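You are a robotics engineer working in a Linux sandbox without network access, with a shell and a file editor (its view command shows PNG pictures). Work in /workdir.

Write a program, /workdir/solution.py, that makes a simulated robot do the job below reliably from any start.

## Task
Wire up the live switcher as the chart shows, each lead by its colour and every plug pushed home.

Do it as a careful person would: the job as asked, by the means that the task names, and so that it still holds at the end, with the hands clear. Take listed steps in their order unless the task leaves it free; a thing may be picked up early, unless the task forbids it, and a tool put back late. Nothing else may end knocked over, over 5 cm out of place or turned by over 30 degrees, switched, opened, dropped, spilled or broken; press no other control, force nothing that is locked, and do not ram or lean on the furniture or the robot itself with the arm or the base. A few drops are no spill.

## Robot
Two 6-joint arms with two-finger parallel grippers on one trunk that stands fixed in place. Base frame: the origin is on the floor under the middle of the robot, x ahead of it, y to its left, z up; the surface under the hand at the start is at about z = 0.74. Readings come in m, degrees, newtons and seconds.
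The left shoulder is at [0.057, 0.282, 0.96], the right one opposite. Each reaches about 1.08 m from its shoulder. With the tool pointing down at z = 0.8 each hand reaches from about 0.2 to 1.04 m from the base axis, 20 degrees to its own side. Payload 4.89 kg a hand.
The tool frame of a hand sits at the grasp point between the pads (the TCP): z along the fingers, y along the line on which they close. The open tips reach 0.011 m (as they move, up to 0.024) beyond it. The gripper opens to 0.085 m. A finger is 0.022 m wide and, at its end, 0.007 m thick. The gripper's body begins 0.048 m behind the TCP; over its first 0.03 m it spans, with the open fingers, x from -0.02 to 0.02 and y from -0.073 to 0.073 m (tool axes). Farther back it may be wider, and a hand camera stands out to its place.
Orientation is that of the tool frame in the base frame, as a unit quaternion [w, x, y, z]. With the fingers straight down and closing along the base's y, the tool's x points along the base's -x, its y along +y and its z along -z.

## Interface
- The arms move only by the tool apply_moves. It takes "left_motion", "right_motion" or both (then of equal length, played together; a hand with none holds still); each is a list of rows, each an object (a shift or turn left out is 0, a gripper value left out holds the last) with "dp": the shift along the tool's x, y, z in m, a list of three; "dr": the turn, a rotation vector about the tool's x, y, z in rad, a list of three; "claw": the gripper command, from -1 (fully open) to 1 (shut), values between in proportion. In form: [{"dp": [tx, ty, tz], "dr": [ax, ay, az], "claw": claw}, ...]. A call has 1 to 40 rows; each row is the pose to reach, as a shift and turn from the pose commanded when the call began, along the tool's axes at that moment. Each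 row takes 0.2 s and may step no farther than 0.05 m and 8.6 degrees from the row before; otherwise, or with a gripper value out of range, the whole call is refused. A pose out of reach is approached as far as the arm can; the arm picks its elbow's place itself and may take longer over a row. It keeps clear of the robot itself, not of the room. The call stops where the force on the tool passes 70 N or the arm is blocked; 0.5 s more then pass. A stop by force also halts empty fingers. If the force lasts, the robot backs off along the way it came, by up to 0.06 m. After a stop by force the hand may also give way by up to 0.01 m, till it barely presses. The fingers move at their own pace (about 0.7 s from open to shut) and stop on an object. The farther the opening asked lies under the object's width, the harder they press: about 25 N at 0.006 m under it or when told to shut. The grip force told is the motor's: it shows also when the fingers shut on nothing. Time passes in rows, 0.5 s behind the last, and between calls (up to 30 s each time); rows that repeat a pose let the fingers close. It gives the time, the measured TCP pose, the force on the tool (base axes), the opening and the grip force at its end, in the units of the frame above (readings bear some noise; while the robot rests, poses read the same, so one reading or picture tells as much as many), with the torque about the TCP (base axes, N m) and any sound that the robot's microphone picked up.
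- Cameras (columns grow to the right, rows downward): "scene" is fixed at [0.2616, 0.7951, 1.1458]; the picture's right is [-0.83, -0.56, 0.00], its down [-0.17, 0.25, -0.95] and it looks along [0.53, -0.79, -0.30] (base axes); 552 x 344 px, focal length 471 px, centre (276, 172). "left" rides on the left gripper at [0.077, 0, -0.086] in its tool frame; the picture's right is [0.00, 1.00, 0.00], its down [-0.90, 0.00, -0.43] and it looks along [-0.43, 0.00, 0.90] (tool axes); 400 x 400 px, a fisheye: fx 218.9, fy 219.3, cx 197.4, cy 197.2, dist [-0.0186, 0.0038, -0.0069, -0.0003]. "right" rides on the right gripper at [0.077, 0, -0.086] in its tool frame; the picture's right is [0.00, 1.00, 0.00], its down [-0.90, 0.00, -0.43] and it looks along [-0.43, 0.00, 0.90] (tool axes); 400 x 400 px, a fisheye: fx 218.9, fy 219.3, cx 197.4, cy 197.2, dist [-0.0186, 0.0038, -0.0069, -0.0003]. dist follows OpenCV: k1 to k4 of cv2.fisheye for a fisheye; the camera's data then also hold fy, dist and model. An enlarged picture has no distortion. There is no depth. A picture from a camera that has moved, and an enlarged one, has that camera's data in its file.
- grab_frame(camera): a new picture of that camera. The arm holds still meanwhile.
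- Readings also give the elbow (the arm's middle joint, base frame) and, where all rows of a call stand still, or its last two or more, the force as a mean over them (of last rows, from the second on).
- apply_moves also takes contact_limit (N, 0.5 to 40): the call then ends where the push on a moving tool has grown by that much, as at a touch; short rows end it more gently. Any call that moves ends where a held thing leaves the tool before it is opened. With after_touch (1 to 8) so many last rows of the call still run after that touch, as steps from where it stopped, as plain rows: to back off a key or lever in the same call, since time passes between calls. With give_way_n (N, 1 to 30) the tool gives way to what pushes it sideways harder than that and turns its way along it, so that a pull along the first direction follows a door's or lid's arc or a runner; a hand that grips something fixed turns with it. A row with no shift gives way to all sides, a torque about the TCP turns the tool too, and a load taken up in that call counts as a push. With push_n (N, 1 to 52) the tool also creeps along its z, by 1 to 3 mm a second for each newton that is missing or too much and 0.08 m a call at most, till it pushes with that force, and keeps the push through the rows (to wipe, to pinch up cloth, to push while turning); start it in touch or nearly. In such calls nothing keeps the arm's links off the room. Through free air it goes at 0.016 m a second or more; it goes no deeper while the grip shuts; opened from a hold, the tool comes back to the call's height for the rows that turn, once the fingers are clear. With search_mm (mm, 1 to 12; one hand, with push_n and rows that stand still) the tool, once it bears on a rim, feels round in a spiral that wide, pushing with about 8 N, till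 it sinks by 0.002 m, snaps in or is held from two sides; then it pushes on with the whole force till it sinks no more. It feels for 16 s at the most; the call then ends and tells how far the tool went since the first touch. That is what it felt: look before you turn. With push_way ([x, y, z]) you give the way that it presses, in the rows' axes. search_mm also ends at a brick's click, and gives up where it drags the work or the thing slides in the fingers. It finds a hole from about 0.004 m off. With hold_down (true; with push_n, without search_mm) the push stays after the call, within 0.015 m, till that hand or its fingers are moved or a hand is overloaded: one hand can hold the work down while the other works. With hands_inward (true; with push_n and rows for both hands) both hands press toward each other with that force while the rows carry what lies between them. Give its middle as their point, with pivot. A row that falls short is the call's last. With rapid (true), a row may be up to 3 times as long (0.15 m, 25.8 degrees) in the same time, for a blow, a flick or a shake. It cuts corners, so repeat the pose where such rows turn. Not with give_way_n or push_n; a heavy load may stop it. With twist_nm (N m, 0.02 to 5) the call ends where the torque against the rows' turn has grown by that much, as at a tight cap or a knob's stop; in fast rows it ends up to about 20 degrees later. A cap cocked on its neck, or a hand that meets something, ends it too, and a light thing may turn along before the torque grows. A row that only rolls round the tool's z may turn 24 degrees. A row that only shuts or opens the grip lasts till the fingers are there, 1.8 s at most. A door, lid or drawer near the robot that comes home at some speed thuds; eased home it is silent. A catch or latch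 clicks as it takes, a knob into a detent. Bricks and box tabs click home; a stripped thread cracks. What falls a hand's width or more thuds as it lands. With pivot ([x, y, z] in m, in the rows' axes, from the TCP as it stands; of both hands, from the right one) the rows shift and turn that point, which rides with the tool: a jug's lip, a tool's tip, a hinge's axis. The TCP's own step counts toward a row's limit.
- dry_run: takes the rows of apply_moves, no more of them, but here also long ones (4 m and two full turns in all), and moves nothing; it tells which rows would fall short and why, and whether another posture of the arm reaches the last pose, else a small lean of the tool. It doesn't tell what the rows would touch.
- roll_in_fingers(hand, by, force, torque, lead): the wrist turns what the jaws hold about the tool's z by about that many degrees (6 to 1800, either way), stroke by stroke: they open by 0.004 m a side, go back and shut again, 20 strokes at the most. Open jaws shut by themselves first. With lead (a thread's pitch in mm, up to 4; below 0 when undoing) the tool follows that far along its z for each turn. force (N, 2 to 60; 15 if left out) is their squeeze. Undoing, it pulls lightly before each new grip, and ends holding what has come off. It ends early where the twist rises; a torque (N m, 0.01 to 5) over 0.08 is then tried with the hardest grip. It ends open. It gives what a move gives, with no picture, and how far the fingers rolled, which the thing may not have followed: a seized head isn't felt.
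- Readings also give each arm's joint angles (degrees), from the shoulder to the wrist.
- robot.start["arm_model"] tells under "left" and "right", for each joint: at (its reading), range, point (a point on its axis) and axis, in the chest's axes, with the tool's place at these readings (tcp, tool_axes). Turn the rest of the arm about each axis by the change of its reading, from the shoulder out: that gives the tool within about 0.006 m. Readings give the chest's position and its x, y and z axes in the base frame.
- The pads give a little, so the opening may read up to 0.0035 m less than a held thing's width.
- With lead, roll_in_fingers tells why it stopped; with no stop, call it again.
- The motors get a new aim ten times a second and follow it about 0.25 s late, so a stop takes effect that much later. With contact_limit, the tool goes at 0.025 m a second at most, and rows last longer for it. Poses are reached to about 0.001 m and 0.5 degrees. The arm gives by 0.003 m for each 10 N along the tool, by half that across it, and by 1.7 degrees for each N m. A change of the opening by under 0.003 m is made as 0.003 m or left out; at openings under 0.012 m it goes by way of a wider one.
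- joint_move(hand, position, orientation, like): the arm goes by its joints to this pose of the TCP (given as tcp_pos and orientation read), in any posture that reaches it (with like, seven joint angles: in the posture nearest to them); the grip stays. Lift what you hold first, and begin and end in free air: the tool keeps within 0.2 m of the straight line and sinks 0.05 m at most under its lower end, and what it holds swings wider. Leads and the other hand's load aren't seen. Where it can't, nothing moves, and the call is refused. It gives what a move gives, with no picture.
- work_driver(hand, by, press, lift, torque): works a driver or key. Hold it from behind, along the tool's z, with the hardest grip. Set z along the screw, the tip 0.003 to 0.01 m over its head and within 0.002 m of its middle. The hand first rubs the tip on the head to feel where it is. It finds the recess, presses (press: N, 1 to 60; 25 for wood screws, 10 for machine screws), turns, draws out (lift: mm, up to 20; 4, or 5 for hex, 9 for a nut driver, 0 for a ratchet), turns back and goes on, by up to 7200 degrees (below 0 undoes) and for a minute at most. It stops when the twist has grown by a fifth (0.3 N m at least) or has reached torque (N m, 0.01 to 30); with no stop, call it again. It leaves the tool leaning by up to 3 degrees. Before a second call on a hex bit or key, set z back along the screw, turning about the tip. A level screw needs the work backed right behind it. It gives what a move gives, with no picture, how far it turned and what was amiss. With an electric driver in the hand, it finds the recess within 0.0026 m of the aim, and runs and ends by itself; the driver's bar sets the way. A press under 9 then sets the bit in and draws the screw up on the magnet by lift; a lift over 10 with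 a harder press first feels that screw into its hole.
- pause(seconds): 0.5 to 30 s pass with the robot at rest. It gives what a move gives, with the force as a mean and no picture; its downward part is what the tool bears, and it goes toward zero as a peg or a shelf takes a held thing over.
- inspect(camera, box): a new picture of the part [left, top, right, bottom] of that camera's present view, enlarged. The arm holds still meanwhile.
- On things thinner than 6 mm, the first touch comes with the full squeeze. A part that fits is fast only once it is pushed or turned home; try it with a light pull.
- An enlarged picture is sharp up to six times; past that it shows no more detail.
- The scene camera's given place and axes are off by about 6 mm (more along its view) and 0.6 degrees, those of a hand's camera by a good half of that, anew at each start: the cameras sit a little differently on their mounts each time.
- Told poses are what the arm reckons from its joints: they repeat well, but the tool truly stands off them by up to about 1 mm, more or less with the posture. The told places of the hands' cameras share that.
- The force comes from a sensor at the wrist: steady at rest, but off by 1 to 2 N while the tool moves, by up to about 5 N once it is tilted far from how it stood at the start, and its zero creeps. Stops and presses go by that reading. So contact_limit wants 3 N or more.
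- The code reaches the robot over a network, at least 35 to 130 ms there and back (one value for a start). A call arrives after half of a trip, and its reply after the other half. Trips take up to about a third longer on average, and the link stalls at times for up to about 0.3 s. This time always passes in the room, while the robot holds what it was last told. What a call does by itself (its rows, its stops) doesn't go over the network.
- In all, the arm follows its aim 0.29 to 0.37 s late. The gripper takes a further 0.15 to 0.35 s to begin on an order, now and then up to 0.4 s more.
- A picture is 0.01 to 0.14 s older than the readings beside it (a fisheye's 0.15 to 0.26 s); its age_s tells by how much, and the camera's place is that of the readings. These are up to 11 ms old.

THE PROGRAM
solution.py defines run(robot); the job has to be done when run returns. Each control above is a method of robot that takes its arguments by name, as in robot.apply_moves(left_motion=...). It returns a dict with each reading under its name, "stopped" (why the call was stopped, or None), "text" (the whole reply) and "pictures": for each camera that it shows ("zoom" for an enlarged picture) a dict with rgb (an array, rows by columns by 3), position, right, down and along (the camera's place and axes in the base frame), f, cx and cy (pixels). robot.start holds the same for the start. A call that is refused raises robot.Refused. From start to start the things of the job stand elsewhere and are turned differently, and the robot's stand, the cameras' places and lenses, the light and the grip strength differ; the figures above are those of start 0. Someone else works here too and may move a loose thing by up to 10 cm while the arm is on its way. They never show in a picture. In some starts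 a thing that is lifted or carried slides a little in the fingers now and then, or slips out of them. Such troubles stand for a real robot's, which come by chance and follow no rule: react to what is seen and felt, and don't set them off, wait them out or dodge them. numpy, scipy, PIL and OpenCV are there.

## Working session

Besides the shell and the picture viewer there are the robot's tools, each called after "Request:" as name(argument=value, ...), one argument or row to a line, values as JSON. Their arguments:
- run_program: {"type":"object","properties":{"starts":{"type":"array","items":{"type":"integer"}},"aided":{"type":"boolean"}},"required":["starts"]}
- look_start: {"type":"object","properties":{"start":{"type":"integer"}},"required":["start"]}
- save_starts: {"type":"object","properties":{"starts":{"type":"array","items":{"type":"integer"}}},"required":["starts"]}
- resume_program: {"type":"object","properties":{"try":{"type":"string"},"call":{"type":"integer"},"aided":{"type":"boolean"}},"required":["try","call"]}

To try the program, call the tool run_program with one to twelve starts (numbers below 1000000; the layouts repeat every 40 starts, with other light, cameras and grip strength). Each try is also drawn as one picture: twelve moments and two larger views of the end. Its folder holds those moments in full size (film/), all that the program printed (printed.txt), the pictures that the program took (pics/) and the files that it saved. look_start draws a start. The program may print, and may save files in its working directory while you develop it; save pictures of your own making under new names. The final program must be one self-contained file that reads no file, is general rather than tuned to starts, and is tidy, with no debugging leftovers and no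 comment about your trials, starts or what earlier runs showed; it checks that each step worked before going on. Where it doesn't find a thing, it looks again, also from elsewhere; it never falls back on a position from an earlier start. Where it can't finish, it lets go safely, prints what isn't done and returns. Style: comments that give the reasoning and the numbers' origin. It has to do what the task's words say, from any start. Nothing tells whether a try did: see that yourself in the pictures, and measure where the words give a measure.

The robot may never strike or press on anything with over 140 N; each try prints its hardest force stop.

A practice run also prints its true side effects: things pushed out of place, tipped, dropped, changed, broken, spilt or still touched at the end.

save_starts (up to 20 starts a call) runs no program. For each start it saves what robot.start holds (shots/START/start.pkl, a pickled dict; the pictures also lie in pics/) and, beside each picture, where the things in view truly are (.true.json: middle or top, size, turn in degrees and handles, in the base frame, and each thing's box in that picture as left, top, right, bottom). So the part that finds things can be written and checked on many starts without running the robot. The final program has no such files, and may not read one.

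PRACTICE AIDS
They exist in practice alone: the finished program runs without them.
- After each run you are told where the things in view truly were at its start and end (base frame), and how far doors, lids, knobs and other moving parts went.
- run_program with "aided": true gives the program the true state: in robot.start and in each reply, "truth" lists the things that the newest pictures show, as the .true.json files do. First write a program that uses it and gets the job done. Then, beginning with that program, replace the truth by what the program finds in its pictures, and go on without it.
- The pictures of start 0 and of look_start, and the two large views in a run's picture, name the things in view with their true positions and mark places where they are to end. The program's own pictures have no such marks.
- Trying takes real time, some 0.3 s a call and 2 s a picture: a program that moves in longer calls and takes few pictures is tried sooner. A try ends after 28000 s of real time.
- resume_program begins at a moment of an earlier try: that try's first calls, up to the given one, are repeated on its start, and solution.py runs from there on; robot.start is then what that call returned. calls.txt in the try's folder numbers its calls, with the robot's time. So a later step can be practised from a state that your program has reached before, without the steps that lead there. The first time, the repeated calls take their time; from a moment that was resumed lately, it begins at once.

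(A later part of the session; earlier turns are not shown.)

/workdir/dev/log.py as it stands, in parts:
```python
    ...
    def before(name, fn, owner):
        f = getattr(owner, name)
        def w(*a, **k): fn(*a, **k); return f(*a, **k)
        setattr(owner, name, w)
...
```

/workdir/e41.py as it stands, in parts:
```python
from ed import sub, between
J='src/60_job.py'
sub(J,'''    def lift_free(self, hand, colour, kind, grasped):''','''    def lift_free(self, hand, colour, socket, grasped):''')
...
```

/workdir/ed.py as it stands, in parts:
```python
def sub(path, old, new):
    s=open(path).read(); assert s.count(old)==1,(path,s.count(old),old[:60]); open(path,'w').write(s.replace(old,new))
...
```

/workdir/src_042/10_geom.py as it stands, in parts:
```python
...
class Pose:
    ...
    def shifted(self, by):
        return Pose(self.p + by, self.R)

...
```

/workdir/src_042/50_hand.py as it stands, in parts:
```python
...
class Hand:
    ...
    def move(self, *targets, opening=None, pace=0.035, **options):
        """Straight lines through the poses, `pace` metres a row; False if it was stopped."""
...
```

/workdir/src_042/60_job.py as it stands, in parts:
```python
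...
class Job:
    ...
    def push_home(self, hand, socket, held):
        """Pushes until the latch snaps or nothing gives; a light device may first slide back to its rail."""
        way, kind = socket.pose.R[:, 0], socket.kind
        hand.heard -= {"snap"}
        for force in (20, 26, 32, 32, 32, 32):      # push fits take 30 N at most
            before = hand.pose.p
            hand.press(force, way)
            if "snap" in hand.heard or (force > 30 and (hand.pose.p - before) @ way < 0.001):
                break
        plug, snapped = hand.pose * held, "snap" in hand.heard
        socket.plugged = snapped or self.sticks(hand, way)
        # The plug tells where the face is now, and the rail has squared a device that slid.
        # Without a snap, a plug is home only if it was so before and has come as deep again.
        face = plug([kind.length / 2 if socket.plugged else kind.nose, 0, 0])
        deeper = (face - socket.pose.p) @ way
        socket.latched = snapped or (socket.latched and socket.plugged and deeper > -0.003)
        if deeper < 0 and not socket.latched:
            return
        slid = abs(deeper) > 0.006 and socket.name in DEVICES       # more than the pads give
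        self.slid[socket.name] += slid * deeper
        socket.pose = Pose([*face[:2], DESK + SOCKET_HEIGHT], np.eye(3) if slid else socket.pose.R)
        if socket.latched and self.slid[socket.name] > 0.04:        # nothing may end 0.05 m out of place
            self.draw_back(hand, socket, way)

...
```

View /workdir/runs/042_start20018/film.png

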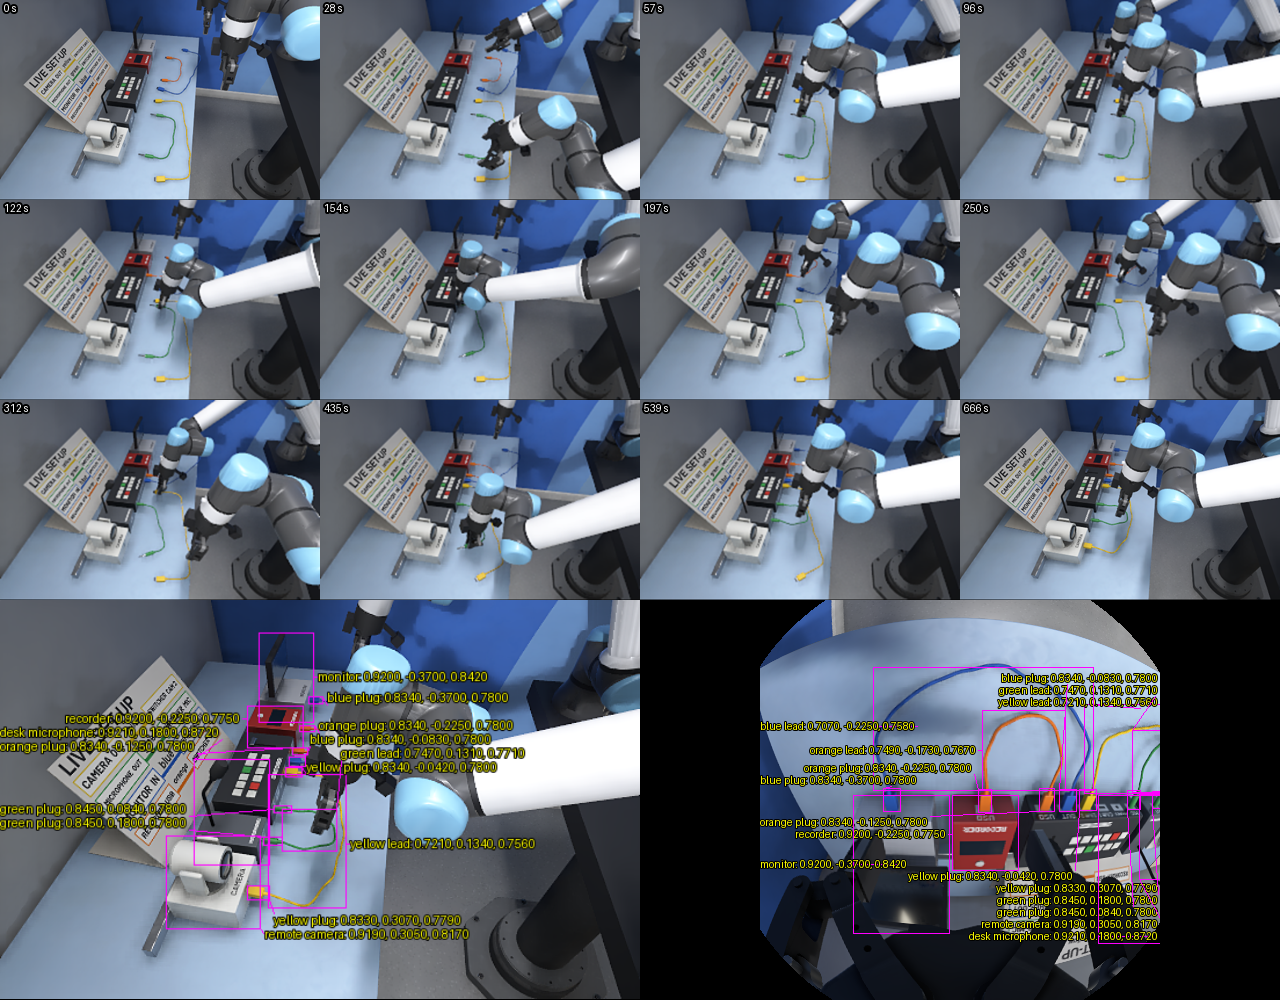

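```bash
cd /workdir && sed -n 118,152p runs/042_start20018/calls.txt | tr '\n' ';'; echo; ls runs/042_start20018/pics | grep png | sed -n 60,90p | tr '\n' ' '
```

```text
118 160.2 s apply_moves;119 164.3 s apply_moves;120 166.7 s apply_moves;121 166.8 s grab_frame;122 166.8 s grab_frame;123 167.3 s inspect;124 167.5 s inspect;125 168.5 s inspect;126 169.3 s grab_frame;127 169.4 s grab_frame;128 169.8 s inspect;129 170.4 s inspect;130 170.7 s inspect;131 173.9 s apply_moves;132 178.4 s apply_moves;133 178.5 s inspect;134 178.6 s inspect;135 181.9 s apply_moves;136 184.6 s apply_moves;137 186.2 s apply_moves;138 188.1 s apply_moves;139 190.2 s apply_moves;140 192.2 s apply_moves;141 193.7 s apply_moves;142 197.4 s apply_moves;143 201.2 s apply_moves;144 204.5 s apply_moves;145 204.6 s inspect;146 204.7 s inspect;147 205.1 s inspect;148 205.3 s inspect;149 205.5 s inspect;150 209.4 s apply_moves;151 209.4 s inspect;152 209.5 s inspect;
104_zoom.png 105_zoom.png 108_zoom.png 109_zoom.png 117_zoom.png 118_zoom.png 120_zoom.png 123_zoom.png 124_zoom.png 144_left.png 145_left.png 146_zoom.png 147_zoom.png 148_zoom.png 149_right.png 150_right.png 151_zoom.png 152_zoom.png 153_zoom.png 157_zoom.png 158_zoom.png 171_zoom.png 172_zoom.png 173_zoom.png 174_zoom.png 175_zoom.png 178_zoom.png 179_zoom.png 180_zoom.png 182_zoom.png 183_zoom.png 
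```

Request:
run_program(
  starts=[20027,20028,20029,20035,20037,20038,20008,20036,20039,20025,20003,20013],
)

```text
start 20027: the program ran to its end; ended at 571 s after 322 calls; force stops 0; side effects: none; picture: runs/043_start20027/film.png
truly, at the start (base frame, m): yellow lead middle [0.606, 0.17, 0.743]; yellow plug middle [0.696, 0.37, 0.746], turned -87.0 degrees; yellow plug middle [0.713, -0.02, 0.746], turned -87.0 degrees; green lead middle [0.707, 0.137, 0.743]; green plug middle [0.78, 0.245, 0.747], turned -88.0 degrees; green plug middle [0.788, 0.035, 0.747], turned -88.0 degrees; blue lead middle [0.633, -0.247, 0.743]; blue plug middle [0.75, -0.063, 0.746], turned -96.0 degrees; blue plug middle [0.711, -0.451, 0.746], turned -96.0 degrees; orange lead middle [0.695, -0.229, 0.743]; orange plug middle [0.793, -0.154, 0.745], turned -110.0 degrees; orange plug middle [0.72, -0.351, 0.745], turned -110.0 degrees; monitor middle [0.908, -0.388, 0.842], turned -98.0 degrees; recorder middle [0.919, -0.225, 0.775], turned -90.0 degrees; desk microphone middle [0.92, 0.18, 0.872], turned -90.0 degrees
truly, at the end (base frame, m): yellow lead middle [0.723, 0.136, 0.757]; yellow plug middle [0.834, 0.314, 0.78], turned -90.0 degrees; yellow plug middle [0.834, -0.041, 0.78], turned -90.0 degrees; green lead middle [0.747, 0.131, 0.773]; green plug middle [0.844, 0.18, 0.78], turned -90.0 degrees; green plug middle [0.845, 0.084, 0.78], turned -89.0 degrees; blue lead middle [0.702, -0.219, 0.758]; blue plug middle [0.834, -0.083, 0.78], turned -90.0 degrees; blue plug middle [0.825, -0.375, 0.78], turned -99.0 degrees; orange lead middle [0.749, -0.173, 0.768]; orange plug middle [0.834, -0.125, 0.78], turned -91.0 degrees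; orange plug middle [0.834, -0.225, 0.78], turned -90.0 degrees; desk microphone middle [0.921, 0.179, 0.872], turned -90.0 degrees; remote camera middle [0.92, 0.315, 0.817], turned -90.0 degrees; recorder middle [0.92, -0.225, 0.775], turned -90.0 degrees; monitor middle [0.91, -0.388, 0.842], turned -99.0 degrees
chart: CAMERA OUT - yellow - SWITCHER CAM 2
chart: RECORDER USB - orange - SWITCHER USB
chart: MICROPHONE OUT - green - SWITCHER MIC
chart: MONITOR IN - blue - SWITCHER OUT
done: every plug is home

start 20028: the program ran to its end; ended at 582 s after 364 calls; force stops 0; side effects: none; picture: runs/043_start20028/film.png
truly, at the start (base frame, m): yellow lead middle [0.654, 0.179, 0.743]; yellow plug middle [0.708, 0.39, 0.746], turned -78.0 degrees; yellow plug middle [0.792, 0.009, 0.746], turned -78.0 degrees; green lead middle [0.675, 0.182, 0.743]; green plug middle [0.736, 0.297, 0.747], turned -82.0 degrees; green plug middle [0.766, 0.089, 0.747], turned -82.0 degrees; blue lead middle [0.702, -0.224, 0.744]; blue plug middle [0.799, -0.044, 0.746], turned -102.0 degrees; blue plug middle [0.777, -0.434, 0.746], turned -98.0 degrees; orange lead middle [0.711, -0.209, 0.744]; orange plug middle [0.812, -0.139, 0.745], turned -112.0 degrees; orange plug middle [0.739, -0.325, 0.746], turned -106.0 degrees; monitor middle [0.919, -0.37, 0.842], turned -90.0 degrees; recorder middle [0.919, -0.225, 0.775], turned -90.0 degrees; desk microphone middle [0.911, 0.181, 0.872], turned -87.0 degrees; remote camera middle [0.92, 0.315, 0.817], turned -90.0 degrees
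truly, at the end (base frame, m): yellow lead middle [0.724, 0.136, 0.757]; yellow plug middle [0.834, 0.314, 0.78], turned -90.0 degrees; yellow plug middle [0.834, -0.042, 0.78], turned -90.0 degrees; green lead middle [0.747, 0.129, 0.772]; green plug middle [0.844, 0.18, 0.78], turned -89.0 degrees; green plug middle [0.845, 0.084, 0.78], turned -90.0 degrees; blue lead middle [0.715, -0.248, 0.759]; blue plug middle [0.834, -0.083, 0.78], turned -90.0 degrees; blue plug middle [0.834, -0.371, 0.78], turned -90.0 degrees; orange lead middle [0.749, -0.172, 0.767]; orange plug middle [0.834, -0.125, 0.78], turned -91.0 degrees; orange plug middle [0.834, -0.226, 0.78], turned -89.0 degrees; desk microphone middle [0.92, 0.182, 0.872], turned -89.0 degrees; remote camera middle [0.92, 0.314, 0.817], turned -90.0 degrees; recorder middle [0.92, -0.225, 0.775], turned -90.0 degrees; monitor middle [0.92, -0.37, 0.842], turned -90.0 degrees
chart: CAMERA OUT - yellow - SWITCHER CAM 2
chart: RECORDER USB - orange - SWITCHER USB
chart: MICROPHONE OUT - green - SWITCHER MIC
chart: MONITOR IN - blue - SWITCHER OUT
done: every plug is home

start 20029: the program ran to its end; ended at 588 s after 353 calls; force stops 0; side effects: none; picture: runs/043_start20029/film.png
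truly, at the start (base frame, m): yellow lead middle [0.66, 0.188, 0.743]; yellow plug middle [0.786, 0.366, 0.746], turned -98.0 degrees; yellow plug middle [0.729, -0.02, 0.746], turned -98.0 degrees; green lead middle [0.681, 0.12, 0.743]; green plug middle [0.755, 0.227, 0.747], turned -88.0 degrees; green plug middle [0.76, 0.017, 0.747], turned -89.0 degrees; blue lead middle [0.611, -0.26, 0.743]; blue plug middle [0.706, -0.063, 0.746], turned -89.0 degrees; blue plug middle [0.712, -0.453, 0.746], turned -89.0 degrees; orange lead middle [0.667, -0.266, 0.743]; orange plug middle [0.76, -0.184, 0.745], turned -106.0 degrees; orange plug middle [0.701, -0.386, 0.745], turned -106.0 degrees; monitor middle [0.904, -0.429, 0.842], turned -94.0 degrees; recorder middle [0.919, -0.275, 0.775], turned -90.0 degrees; switcher middle [0.919, -0.07, 0.78], turned -90.0 degrees
truly, at the end (base frame, m): yellow lead middle [0.725, 0.091, 0.757]; yellow plug middle [0.832, 0.273, 0.78], turned -90.0 degrees; yellow plug middle [0.834, -0.092, 0.78], turned -90.0 degrees; green lead middle [0.747, 0.075, 0.77]; green plug middle [0.845, 0.119, 0.78], turned -90.0 degrees; green plug middle [0.845, 0.034, 0.78], turned -90.0 degrees; blue lead middle [0.699, -0.271, 0.758]; blue plug middle [0.834, -0.133, 0.78], turned -90.0 degrees; blue plug middle [0.818, -0.423, 0.78], turned -94.0 degrees; orange lead middle [0.749, -0.223, 0.767]; orange plug middle [0.834, -0.175, 0.78], turned -91.0 degrees; orange plug middle [0.834, -0.276, 0.78], turned -90.0 degrees; monitor middle [0.904, -0.429, 0.842], turned -94.0 degrees; desk microphone middle [0.921, 0.119, 0.872], turned -90.0 degrees; remote camera middle [0.918, 0.273, 0.817], turned -90.0 degrees; recorder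 middle [0.92, -0.275, 0.775], turned -90.0 degrees
chart: CAMERA OUT - yellow - SWITCHER CAM 2
chart: RECORDER USB - orange - SWITCHER USB
chart: MICROPHONE OUT - green - SWITCHER MIC
chart: MONITOR IN - blue - SWITCHER OUT
done: every plug is home

start 20035: the program ran to its end; ended at 624 s after 348 calls; force stops 0; side effects: none; picture: runs/043_start20035/film.png
truly, at the start (base frame, m): yellow lead middle [0.734, 0.191, 0.743]; yellow plug middle [0.825, 0.39, 0.746], turned -88.0 degrees; yellow plug middle [0.84, 0.0, 0.746], turned -88.0 degrees; green lead middle [0.751, 0.186, 0.743]; green plug middle [0.838, 0.282, 0.747], turned -96.0 degrees; green plug middle [0.816, 0.074, 0.747], turned -96.0 degrees; blue lead middle [0.712, -0.293, 0.743]; blue plug middle [0.783, -0.087, 0.746], turned -82.0 degrees; blue plug middle [0.835, -0.473, 0.746], turned -82.0 degrees; orange lead middle [0.737, -0.314, 0.743]; orange plug middle [0.749, -0.19, 0.745], turned -63.0 degrees; orange plug middle [0.843, -0.378, 0.745], turned -63.0 degrees; recorder middle [0.969, -0.275, 0.775], turned -90.0 degrees; monitor middle [0.969, -0.42, 0.842], turned -90.0 degrees; switcher middle [0.969, -0.07, 0.78], turned -90.0 degrees
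truly, at the end (base frame, m): yellow lead middle [0.773, 0.086, 0.757]; yellow plug middle [0.884, 0.264, 0.78], turned -90.0 degrees; yellow plug middle [0.884, -0.091, 0.78], turned -90.0 degrees; green lead middle [0.797, 0.081, 0.771]; green plug middle [0.895, 0.13, 0.78], turned -90.0 degrees; green plug middle [0.895, 0.034, 0.78], turned -90.0 degrees; blue lead middle [0.757, -0.275, 0.758]; blue plug middle [0.884, -0.133, 0.78], turned -90.0 degrees; blue plug middle [0.884, -0.42, 0.78], turned -90.0 degrees; orange lead middle [0.799, -0.223, 0.767]; orange plug middle [0.884, -0.175, 0.78], turned -91.0 degrees; orange plug middle [0.884, -0.275, 0.78], turned -90.0 degrees; desk microphone middle [0.97, 0.13, 0.872], turned -90.0 degrees; remote camera middle [0.971, 0.265, 0.817], turned -90.0 degrees; recorder middle [0.97, -0.275, 0.775], turned -90.0 degrees; monitor middle [0.97, -0.42, 0.842], turned -90.0 degrees
chart: CAMERA OUT - yellow - SWITCHER CAM 2
chart: RECORDER USB - orange - SWITCHER USB
chart: MICROPHONE OUT - green - SWITCHER MIC
chart: MONITOR IN - blue - SWITCHER OUT
done: every plug is home

start 20037: the program ran to its end; ended at 568 s after 349 calls; force stops 0; side effects: none; picture: runs/043_start20037/film.png
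truly, at the start (base frame, m): yellow lead middle [0.644, 0.222, 0.743]; yellow plug middle [0.796, 0.379, 0.746], turned -108.0 degrees; yellow plug middle [0.679, 0.007, 0.746], turned -107.0 degrees; green lead middle [0.681, 0.205, 0.743]; green plug middle [0.742, 0.32, 0.747], turned -82.0 degrees; green plug middle [0.772, 0.112, 0.747], turned -82.0 degrees; blue lead middle [0.651, -0.277, 0.743]; blue plug middle [0.731, -0.075, 0.746], turned -85.0 degrees; blue plug middle [0.765, -0.463, 0.746], turned -85.0 degrees; orange lead middle [0.719, -0.247, 0.743]; orange plug middle [0.77, -0.134, 0.745], turned -82.0 degrees; orange plug middle [0.8, -0.341, 0.745], turned -82.0 degrees; remote camera middle [0.92, 0.315, 0.817], turned -90.0 degrees; desk microphone middle [0.92, 0.18, 0.872], turned -90.0 degrees; monitor middle [0.919, -0.37, 0.842], turned -90.0 degrees; recorder middle [0.919, -0.225, 0.775], turned -90.0 degrees
truly, at the end (base frame, m): yellow lead middle [0.724, 0.136, 0.756]; yellow plug middle [0.834, 0.315, 0.779], turned -90.0 degrees; yellow plug middle [0.834, -0.041, 0.78], turned -90.0 degrees; green lead middle [0.747, 0.131, 0.772]; green plug middle [0.845, 0.18, 0.78], turned -90.0 degrees; green plug middle [0.845, 0.085, 0.78], turned -89.0 degrees; blue lead middle [0.707, -0.225, 0.758]; blue plug middle [0.834, -0.083, 0.78], turned -90.0 degrees; blue plug middle [0.834, -0.37, 0.78], turned -90.0 degrees; orange lead middle [0.748, -0.173, 0.769]; orange plug middle [0.834, -0.125, 0.78], turned -91.0 degrees; orange plug middle [0.834, -0.225, 0.78], turned -90.0 degrees; desk microphone middle [0.921, 0.18, 0.872], turned -90.0 degrees; remote camera middle [0.921, 0.315, 0.817], turned -90.0 degrees;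 recorder middle [0.92, -0.225, 0.775], turned -90.0 degrees; monitor middle [0.92, -0.37, 0.842], turned -90.0 degrees
chart: CAMERA OUT - yellow - SWITCHER CAM 2
chart: RECORDER USB - orange - SWITCHER USB
chart: MICROPHONE OUT - green - SWITCHER MIC
chart: MONITOR IN - blue - SWITCHER OUT
done: every plug is home

start 20038: the program ran to its end; ended at 559 s after 337 calls; force stops 0; side effects: none; picture: runs/043_start20038/film.png
truly, at the start (base frame, m): yellow lead middle [0.668, 0.127, 0.743]; yellow plug middle [0.741, 0.323, 0.746], turned -91.0 degrees; yellow plug middle [0.767, -0.064, 0.746], turned -86.0 degrees; green lead middle [0.677, 0.109, 0.747]; green plug middle [0.737, 0.206, 0.747], turned -94.0 degrees; green plug middle [0.776, 0.043, 0.747], turned -66.0 degrees; blue lead middle [0.637, -0.298, 0.743]; blue plug middle [0.774, -0.128, 0.746], turned -102.0 degrees; blue plug middle [0.691, -0.51, 0.746], turned -102.0 degrees; orange lead middle [0.697, -0.278, 0.743]; orange plug middle [0.793, -0.2, 0.745], turned -109.0 degrees; orange plug middle [0.726, -0.399, 0.745], turned -109.0 degrees; monitor middle [0.916, -0.423, 0.842], turned -89.0 degrees; recorder middle [0.919, -0.275, 0.775], turned -90.0 degrees
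truly, at the end (base frame, m): yellow lead middle [0.724, 0.086, 0.758]; yellow plug middle [0.835, 0.265, 0.78], turned -90.0 degrees; yellow plug middle [0.834, -0.091, 0.78], turned -90.0 degrees; green lead middle [0.747, 0.085, 0.773]; green plug middle [0.844, 0.134, 0.78], turned -92.0 degrees; green plug middle [0.845, 0.034, 0.78], turned -89.0 degrees; blue lead middle [0.706, -0.277, 0.758]; blue plug middle [0.834, -0.133, 0.78], turned -90.0 degrees; blue plug middle [0.83, -0.424, 0.78], turned -89.0 degrees; orange lead middle [0.749, -0.223, 0.767]; orange plug middle [0.834, -0.175, 0.78], turned -91.0 degrees; orange plug middle [0.834, -0.276, 0.78], turned -89.0 degrees; desk microphone middle [0.92, 0.132, 0.872], turned -91.0 degrees; remote camera middle [0.921, 0.265, 0.817], turned -90.0 degrees; monitor middle [0.916, -0.423, 0.842], turned -89.0 degrees; recorder middle [0.92, -0.275, 0.775], turned -90.0 degrees
chart: CAMERA OUT - yellow - SWITCHER CAM 2
chart: RECORDER USB - orange - SWITCHER USB
chart: MICROPHONE OUT - green - SWITCHER MIC
chart: MONITOR IN - blue - SWITCHER OUT
done: every plug is home

start 20008: the program ran to its end; ended at 778 s after 444 calls; force stops 0; side effects: none; picture: runs/043_start20008/film.png
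truly, at the start (base frame, m): yellow lead middle [0.763, 0.217, 0.744]; yellow plug middle [0.887, 0.391, 0.746], turned -98.0 degrees; yellow plug middle [0.847, 0.024, 0.746], turned -91.0 degrees; green lead middle [0.749, 0.187, 0.745]; green plug middle [0.863, 0.237, 0.747], turned -123.0 degrees; green plug middle [0.776, 0.066, 0.747], turned -110.0 degrees; blue lead middle [0.68, -0.27, 0.743]; blue plug middle [0.812, -0.096, 0.746], turned -101.0 degrees; blue plug middle [0.741, -0.479, 0.746], turned -100.0 degrees; orange lead middle [0.74, -0.311, 0.743]; orange plug middle [0.799, -0.202, 0.745], turned -86.0 degrees; orange plug middle [0.812, -0.411, 0.745], turned -86.0 degrees
truly, at the end (base frame, m): yellow lead middle [0.773, 0.086, 0.758]; yellow plug middle [0.885, 0.264, 0.78], turned -90.0 degrees; yellow plug middle [0.884, -0.091, 0.78], turned -90.0 degrees; green lead middle [0.796, 0.07, 0.769]; green plug middle [0.893, 0.118, 0.78], turned -86.0 degrees; green plug middle [0.895, 0.034, 0.78], turned -89.0 degrees; blue lead middle [0.757, -0.275, 0.758]; blue plug middle [0.884, -0.133, 0.78], turned -90.0 degrees; blue plug middle [0.884, -0.421, 0.78], turned -90.0 degrees; orange lead middle [0.798, -0.219, 0.767]; orange plug middle [0.884, -0.175, 0.78], turned -91.0 degrees; orange plug middle [0.884, -0.268, 0.78], turned -90.0 degrees; desk microphone middle [0.968, 0.123, 0.872], turned -86.0 degrees; remote camera middle [0.971, 0.264, 0.817], turned -90.0 degrees; monitor middle [0.97, -0.42, 0.842], turned -90.0 degrees; recorder middle [0.97, -0.268, 0.775], turned -90.0 degrees
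chart: CAMERA OUT - yellow - SWITCHER CAM 2
chart: RECORDER USB - orange - SWITCHER USB
chart: MICROPHONE OUT - green - SWITCHER MIC
chart: MONITOR IN - blue - SWITCHER OUT
once more, as the fingers met something 0.012 m above the desk
done: every plug is home

start 20036: the program ran to its end; ended at 668 s after 366 calls; force stops 0; side effects: none; picture: runs/043_start20036/film.png
truly, at the start (base frame, m): yellow lead middle [0.661, 0.021, 0.742]; yellow plug middle [0.706, 0.229, 0.746], turned -73.0 degrees; yellow plug middle [0.822, -0.105, 0.746], turned -62.0 degrees; green lead middle [0.713, 0.092, 0.743]; green plug middle [0.781, 0.203, 0.747], turned -85.0 degrees; green plug middle [0.798, -0.006, 0.747], turned -85.0 degrees; blue lead middle [0.656, -0.268, 0.743]; blue plug middle [0.757, -0.075, 0.746], turned -91.0 degrees; blue plug middle [0.752, -0.465, 0.746], turned -91.0 degrees; orange lead middle [0.75, -0.338, 0.743]; orange plug middle [0.784, -0.219, 0.745], turned -74.0 degrees; orange plug middle [0.843, -0.42, 0.745], turned -74.0 degrees; remote camera middle [0.968, 0.267, 0.817], turned -89.0 degrees; desk microphone middle [0.96, 0.124, 0.872], turned -85.0 degrees; recorder middle [0.969, -0.275, 0.775], turned -90.0 degrees; monitor middle [0.965, -0.427, 0.842], turned -94.0 degrees
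truly, at the end (base frame, m): yellow lead middle [0.77, 0.088, 0.757]; yellow plug middle [0.882, 0.266, 0.78], turned -90.0 degrees; yellow plug middle [0.884, -0.091, 0.78], turned -90.0 degrees; green lead middle [0.793, 0.069, 0.773]; green plug middle [0.888, 0.118, 0.78], turned -86.0 degrees; green plug middle [0.895, 0.034, 0.78], turned -90.0 degrees; blue lead middle [0.754, -0.271, 0.758]; blue plug middle [0.884, -0.133, 0.78], turned -90.0 degrees; blue plug middle [0.88, -0.421, 0.78], turned -94.0 degrees; orange lead middle [0.798, -0.223, 0.768]; orange plug middle [0.884, -0.175, 0.78], turned -91.0 degrees; orange plug middle [0.884, -0.275, 0.78], turned -90.0 degrees; desk microphone middle [0.963, 0.124, 0.872], turned -85.0 degrees; remote camera middle [0.968, 0.267, 0.817], turned -89.0 degrees; recorder middle [0.97, -0.275, 0.775], turned -90.0 degrees; monitor middle [0.966, -0.427, 0.842], turned -94.0 degrees
chart: CAMERA OUT - yellow - SWITCHER CAM 2
chart: RECORDER USB - orange - SWITCHER USB
chart: MICROPHONE OUT - green - SWITCHER MIC
chart: MONITOR IN - blue - SWITCHER OUT
done: every plug is home

start 20039: the program ran to its end; ended at 655 s after 344 calls; force stops 0; side effects: none; picture: runs/043_start20039/film.png
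truly, at the start (base frame, m): yellow lead middle [0.671, 0.304, 0.743]; yellow plug middle [0.737, 0.506, 0.746], turned -85.0 degrees; yellow plug middle [0.792, 0.124, 0.746], turned -80.0 degrees; green lead middle [0.658, 0.299, 0.747]; green plug middle [0.748, 0.384, 0.747], turned -104.0 degrees; green plug middle [0.725, 0.2, 0.747], turned -87.0 degrees; blue lead middle [0.601, -0.118, 0.742]; blue plug middle [0.737, 0.052, 0.746], turned -102.0 degrees; blue plug middle [0.656, -0.33, 0.746], turned -102.0 degrees; orange lead middle [0.68, -0.182, 0.743]; orange plug middle [0.733, -0.07, 0.745], turned -83.0 degrees; orange plug middle [0.758, -0.279, 0.745], turned -83.0 degrees; desk microphone middle [0.906, 0.279, 0.872], turned -84.0 degrees; remote camera middle [0.92, 0.415, 0.817], turned -90.0 degrees
truly, at the end (base frame, m): yellow lead middle [0.724, 0.237, 0.757]; yellow plug middle [0.834, 0.415, 0.78], turned -90.0 degrees; yellow plug middle [0.834, 0.058, 0.78], turned -90.0 degrees; green lead middle [0.746, 0.222, 0.769]; green plug middle [0.842, 0.272, 0.78], turned -85.0 degrees; green plug middle [0.845, 0.184, 0.78], turned -90.0 degrees; blue lead middle [0.707, -0.124, 0.758]; blue plug middle [0.834, 0.016, 0.78], turned -90.0 degrees; blue plug middle [0.834, -0.27, 0.78], turned -90.0 degrees; orange lead middle [0.723, -0.059, 0.766]; orange plug middle [0.834, -0.025, 0.78], turned -91.0 degrees; orange plug middle [0.775, -0.12, 0.779], turned -86.0 degrees; recorder middle [0.863, -0.12, 0.775], turned -92.0 degrees; desk microphone middle [0.917, 0.279, 0.872], turned -85.0 degrees; remote camera middle [0.921, 0.415, 0.817], turned -90.0 degrees; monitor middle [0.92, -0.27, 0.842], turned -90.0 degrees
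chart: CAMERA OUT - yellow - SWITCHER CAM 2
chart: RECORDER USB - orange - SWITCHER USB
chart: MICROPHONE OUT - green - SWITCHER MIC
chart: MONITOR IN - blue - SWITCHER OUT
done: every plug is home

start 20025: the program ran to its end; ended at 607 s after 345 calls; force stops 0; side effects: none; picture: runs/043_start20025/film.png
truly, at the start (base frame, m): yellow lead middle [0.692, 0.289, 0.743]; yellow plug middle [0.809, 0.473, 0.746], turned -96.0 degrees; yellow plug middle [0.771, 0.085, 0.746], turned -96.0 degrees; green lead middle [0.694, 0.232, 0.743]; green plug middle [0.772, 0.336, 0.747], turned -91.0 degrees; green plug middle [0.769, 0.126, 0.747], turned -91.0 degrees; blue lead middle [0.691, -0.165, 0.744]; blue plug middle [0.774, 0.026, 0.746], turned -93.0 degrees; blue plug middle [0.796, -0.361, 0.746], turned -90.0 degrees; orange lead middle [0.684, -0.106, 0.744]; orange plug middle [0.784, -0.033, 0.745], turned -112.0 degrees; orange plug middle [0.707, -0.226, 0.746], turned -111.0 degrees; desk microphone middle [0.895, 0.221, 0.872], turned -91.0 degrees; remote camera middle [0.918, 0.375, 0.817], turned -87.0 degrees
truly, at the end (base frame, m): yellow lead middle [0.723, 0.187, 0.758]; yellow plug middle [0.832, 0.371, 0.78], turned -87.0 degrees; yellow plug middle [0.834, 0.008, 0.78], turned -90.0 degrees; green lead middle [0.739, 0.172, 0.772]; green plug middle [0.829, 0.221, 0.78], turned -91.0 degrees; green plug middle [0.845, 0.134, 0.78], turned -89.0 degrees; blue lead middle [0.714, -0.197, 0.759]; blue plug middle [0.834, -0.033, 0.78], turned -90.0 degrees; blue plug middle [0.834, -0.32, 0.78], turned -90.0 degrees; orange lead middle [0.749, -0.12, 0.768]; orange plug middle [0.834, -0.075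, 0.78], turned -91.0 degrees; orange plug middle [0.834, -0.175, 0.78], turned -90.0 degrees; desk microphone middle [0.904, 0.22, 0.872], turned -91.0 degrees; remote camera middle [0.918, 0.375, 0.817], turned -87.0 degrees; recorder middle [0.92, -0.175, 0.775], turned -90.0 degrees; monitor middle [0.92, -0.32, 0.842], turned -90.0 degrees
chart: CAMERA OUT - yellow - SWITCHER CAM 2
chart: RECORDER USB - orange - SWITCHER USB
chart: MICROPHONE OUT - green - SWITCHER MIC
chart: MONITOR IN - blue - SWITCHER OUT
done: every plug is home

start 20003: the program ran to its end; ended at 663 s after 364 calls; force stops 0; side effects: none; picture: runs/043_start20003/film.png
truly, at the start (base frame, m): yellow lead middle [0.73, 0.214, 0.743]; yellow plug middle [0.862, 0.387, 0.746], turned -101.0 degrees; yellow plug middle [0.787, 0.007, 0.746], turned -99.0 degrees; green lead middle [0.713, 0.136, 0.748]; green plug middle [0.748, 0.267, 0.748], turned -65.0 degrees; green plug middle [0.817, 0.07, 0.747], turned -62.0 degrees; blue lead middle [0.65, -0.298, 0.743]; blue plug middle [0.759, -0.109, 0.746], turned -93.0 degrees; blue plug middle [0.736, -0.498, 0.746], turned -93.0 degrees; orange lead middle [0.701, -0.347, 0.743]; orange plug middle [0.735, -0.227, 0.745], turned -74.0 degrees; orange plug middle [0.795, -0.429, 0.745], turned -74.0 degrees; monitor middle [0.92, -0.42, 0.842], turned -90.0 degrees; recorder middle [0.92, -0.275, 0.775], turned -90.0 degrees
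truly, at the end (base frame, m): yellow lead middle [0.723, 0.088, 0.757]; yellow plug middle [0.834, 0.264, 0.78], turned -90.0 degrees; yellow plug middle [0.834, -0.091, 0.78], turned -90.0 degrees; green lead middle [0.747, 0.076, 0.767]; green plug middle [0.845, 0.121, 0.78], turned -90.0 degrees; green plug middle [0.845, 0.035, 0.78], turned -89.0 degrees; blue lead middle [0.707, -0.275, 0.758]; blue plug middle [0.834, -0.133, 0.78], turned -90.0 degrees; blue plug middle [0.834, -0.42, 0.78], turned -90.0 degrees; orange lead middle [0.749, -0.222, 0.768]; orange plug middle [0.834, -0.175, 0.78], turned -91.0 degrees; orange plug middle [0.835, -0.275, 0.78], turned -90.0 degrees; desk microphone middle [0.92, 0.121, 0.872], turned -90.0 degrees; remote camera middle [0.92, 0.265, 0.817], turned -90.0 degrees; recorder middle [0.92, -0.275, 0.775], turned -90.0 degrees; monitor middle [0.92, -0.42, 0.842], turned -90.0 degrees
chart: CAMERA OUT - yellow - SWITCHER CAM 2
chart: RECORDER USB - orange - SWITCHER USB
chart: MICROPHONE OUT - green - SWITCHER MIC
chart: MONITOR IN - blue - SWITCHER OUT
done: every plug is home

start 20013: the program ran to its end; ended at 671 s after 363 calls; force stops 0; side effects: none; picture: runs/043_start20013/film.png
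truly, at the start (base frame, m): yellow lead middle [0.699, 0.219, 0.743]; yellow plug middle [0.796, 0.414, 0.746], turned -91.0 degrees; yellow plug middle [0.798, 0.025, 0.746], turned -91.0 degrees; green lead middle [0.701, 0.136, 0.745]; green plug middle [0.674, 0.256, 0.748], turned -44.0 degrees; green plug middle [0.827, 0.142, 0.747], turned -32.0 degrees; blue lead middle [0.678, -0.228, 0.743]; blue plug middle [0.784, -0.038, 0.746], turned -93.0 degrees; blue plug middle [0.766, -0.428, 0.746], turned -93.0 degrees; orange lead middle [0.702, -0.245, 0.743]; orange plug middle [0.777, -0.147, 0.745], turned -95.0 degrees; orange plug middle [0.758, -0.356, 0.745], turned -95.0 degrees; monitor middle [0.903, -0.375, 0.842], turned -94.0 degrees
truly, at the end (base frame, m): yellow lead middle [0.724, 0.137, 0.757]; yellow plug middle [0.835, 0.315, 0.78], turned -90.0 degrees; yellow plug middle [0.834, -0.041, 0.78], turned -90.0 degrees; green lead middle [0.748, 0.131, 0.768]; green plug middle [0.845, 0.18, 0.78], turned -90.0 degrees; green plug middle [0.845, 0.085, 0.78], turned -90.0 degrees; blue lead middle [0.698, -0.219, 0.758]; blue plug middle [0.834, -0.083, 0.78], turned -90.0 degrees; blue plug middle [0.818, -0.37, 0.78], turned -94.0 degrees; orange lead middle [0.749, -0.172, 0.767]; orange plug middle [0.834, -0.125, 0.78], turned -91.0 degrees; orange plug middle [0.834, -0.225, 0.78], turned -90.0 degrees; monitor middle [0.904, -0.375, 0.842], turned -94.0 degrees; desk microphone middle [0.921, 0.18, 0.872], turned -90.0 degrees; remote camera middle [0.921, 0.315, 0.817], turned -90.0 degrees; recorder middle [0.92, -0.225, 0.775], turned -90.0 degrees
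chart: CAMERA OUT - yellow - SWITCHER CAM 2
chart: RECORDER USB - orange - SWITCHER USB
chart: MICROPHONE OUT - green - SWITCHER MIC
chart: MONITOR IN - blue - SWITCHER OUT
done: every plug is home
```

```bash
cd /workdir && ls runs/043_start20039/pics | grep png | tail -22 | tr '\n' ' '; echo; tail -60 runs/043_start20039/calls.txt | tr '\n' ';'; python3 - <<'E'
from PIL import Image, ImageDraw
import glob
fs=['runs/042_start20018/pics/%s.png'%n for n in ('150_right','151_zoom','158_zoom')]
a=sorted(glob.glob('runs/042_start20018/pics/*.png'))
i=[k for k,f in enumerate(a) if int(f.split('/')[-1][:3])>158 and ('left' in f or 'right' in f)]
fs+= [a[k] for k in i[:3]]
b=sorted(glob.glob('runs/043_start20039/pics/*.png'))[-14:]
fs+=b
W=5;S=320
im=Image.new('RGB',(W*S,S*((len(fs)+W-1)//W)))
for k,f in enumerate(fs):
    t=Image.open(f).convert('RGB').resize((S,S)); ImageDraw.Draw(t).text((3,3),f.split('start')[1],fill='yellow'); im.paste(t,(k%W*S,k//W*S))
im.save('v/b.png')
E
```

```text
303_zoom.png 317_left.png 318_zoom.png 320_zoom.png 321_zoom.png 327_zoom.png 328_zoom.png 331_zoom.png 333_zoom.png 347_zoom.png 349_zoom.png 350_zoom.png 352_zoom.png 353_zoom.png 372_zoom.png 373_zoom.png 377_zoom.png 378_zoom.png 380_zoom.png 382_zoom.png 383_zoom.png 386_zoom.png 
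285 516.8 s inspect;286 516.9 s inspect;287 525.4 s apply_moves;288 525.5 s inspect;289 527.2 s apply_moves;290 527.2 s inspect;291 529.4 s apply_moves;292 530.9 s apply_moves;293 533.3 s apply_moves;294 535.2 s apply_moves;295 536.7 s apply_moves;296 539.2 s apply_moves;297 541.9 s apply_moves;298 544.0 s apply_moves;299 545.5 s apply_moves;300 549.2 s apply_moves;301 552.4 s apply_moves;302 557.5 s apply_moves;303 557.6 s inspect;304 562.9 s apply_moves;305 563.0 s inspect;306 563.0 s inspect;307 567.8 s apply_moves;308 567.9 s inspect;309 568.0 s inspect;310 572.7 s apply_moves;311 574.2 s apply_moves;312 575.9 s apply_moves;313 578.6 s apply_moves;314 581.3 s apply_moves;315 584.1 s apply_moves;316 586.8 s apply_moves;317 589.5 s apply_moves;318 592.2 s apply_moves;319 595.0 s apply_moves;320 596.5 s apply_moves;321 599.2 s apply_moves;322 606.6 s apply_moves;323 608.7 s apply_moves;324 610.2 s apply_moves;325 613.8 s apply_moves;326 617.0 s apply_moves;327 617.0 s inspect;328 617.1 s inspect;329 621.2 s apply_moves;330 625.7 s apply_moves;331 625.8 s inspect;332 625.9 s inspect;333 629.6 s apply_moves;334 629.7 s inspect;335 633.6 s apply_moves;336 633.7 s inspect;337 633.8 s inspect;338 637.7 s apply_moves;339 642.6 s apply_moves;340 642.7 s inspect;341 648.2 s apply_moves;342 649.4 s pause;343 650.9 s apply_moves;344 655.0 s apply_moves;
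```

View /workdir/v/b.png

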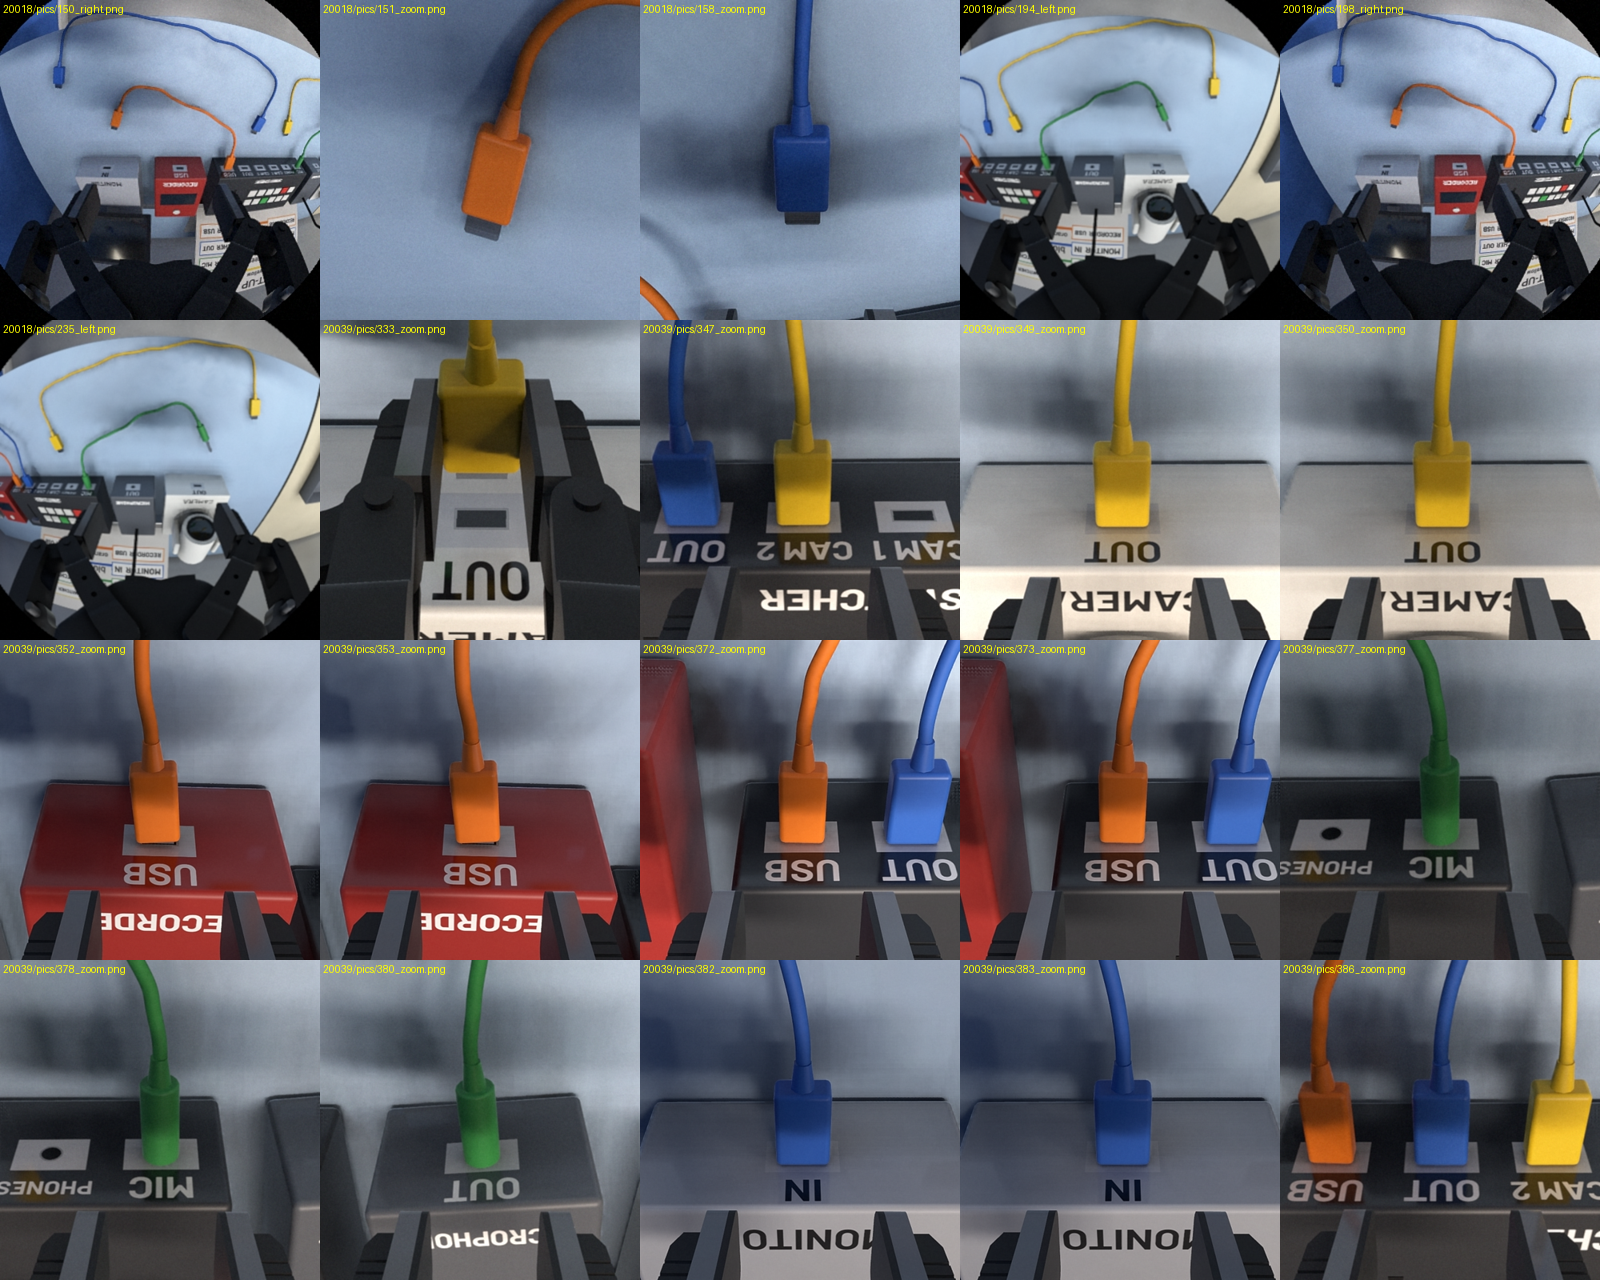

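```bash
cd /workdir && python3 - <<'E'
from ed import sub
sub('src/60_job.py', '''        before = hand.pose
        hand.move(before.shifted(-self.slid.pop(socket.name) * way), pace=0.002, contact_limit=15)
        socket.pose''', '''        before, by = hand.pose, self.slid.pop(socket.name)
        # The last stretch is a push, which takes up the latch's play again.
        for back in (by + 0.005, by - 0.01):
            hand.move(before.shifted(-back * way), pace=0.002, contact_limit=15)
        socket.pose''')
E
python3 build.py dev/log.py; sed -n '/def draw_back/,/^$/p' src/60_job.py
```

```text
    def draw_back(self, hand, socket, way):
        """Draws a device back to where it stood by its plug, whose latch holds more than that takes."""
        hand.press(1, way)
        before, by = hand.pose, self.slid.pop(socket.name)
        # The last stretch is a push, which takes up the latch's play again.
        for back in (by + 0.005, by - 0.01):
            hand.move(before.shifted(-back * way), pace=0.002, contact_limit=15)
        socket.pose = socket.pose.shifted(hand.pose.p - before.p)
```

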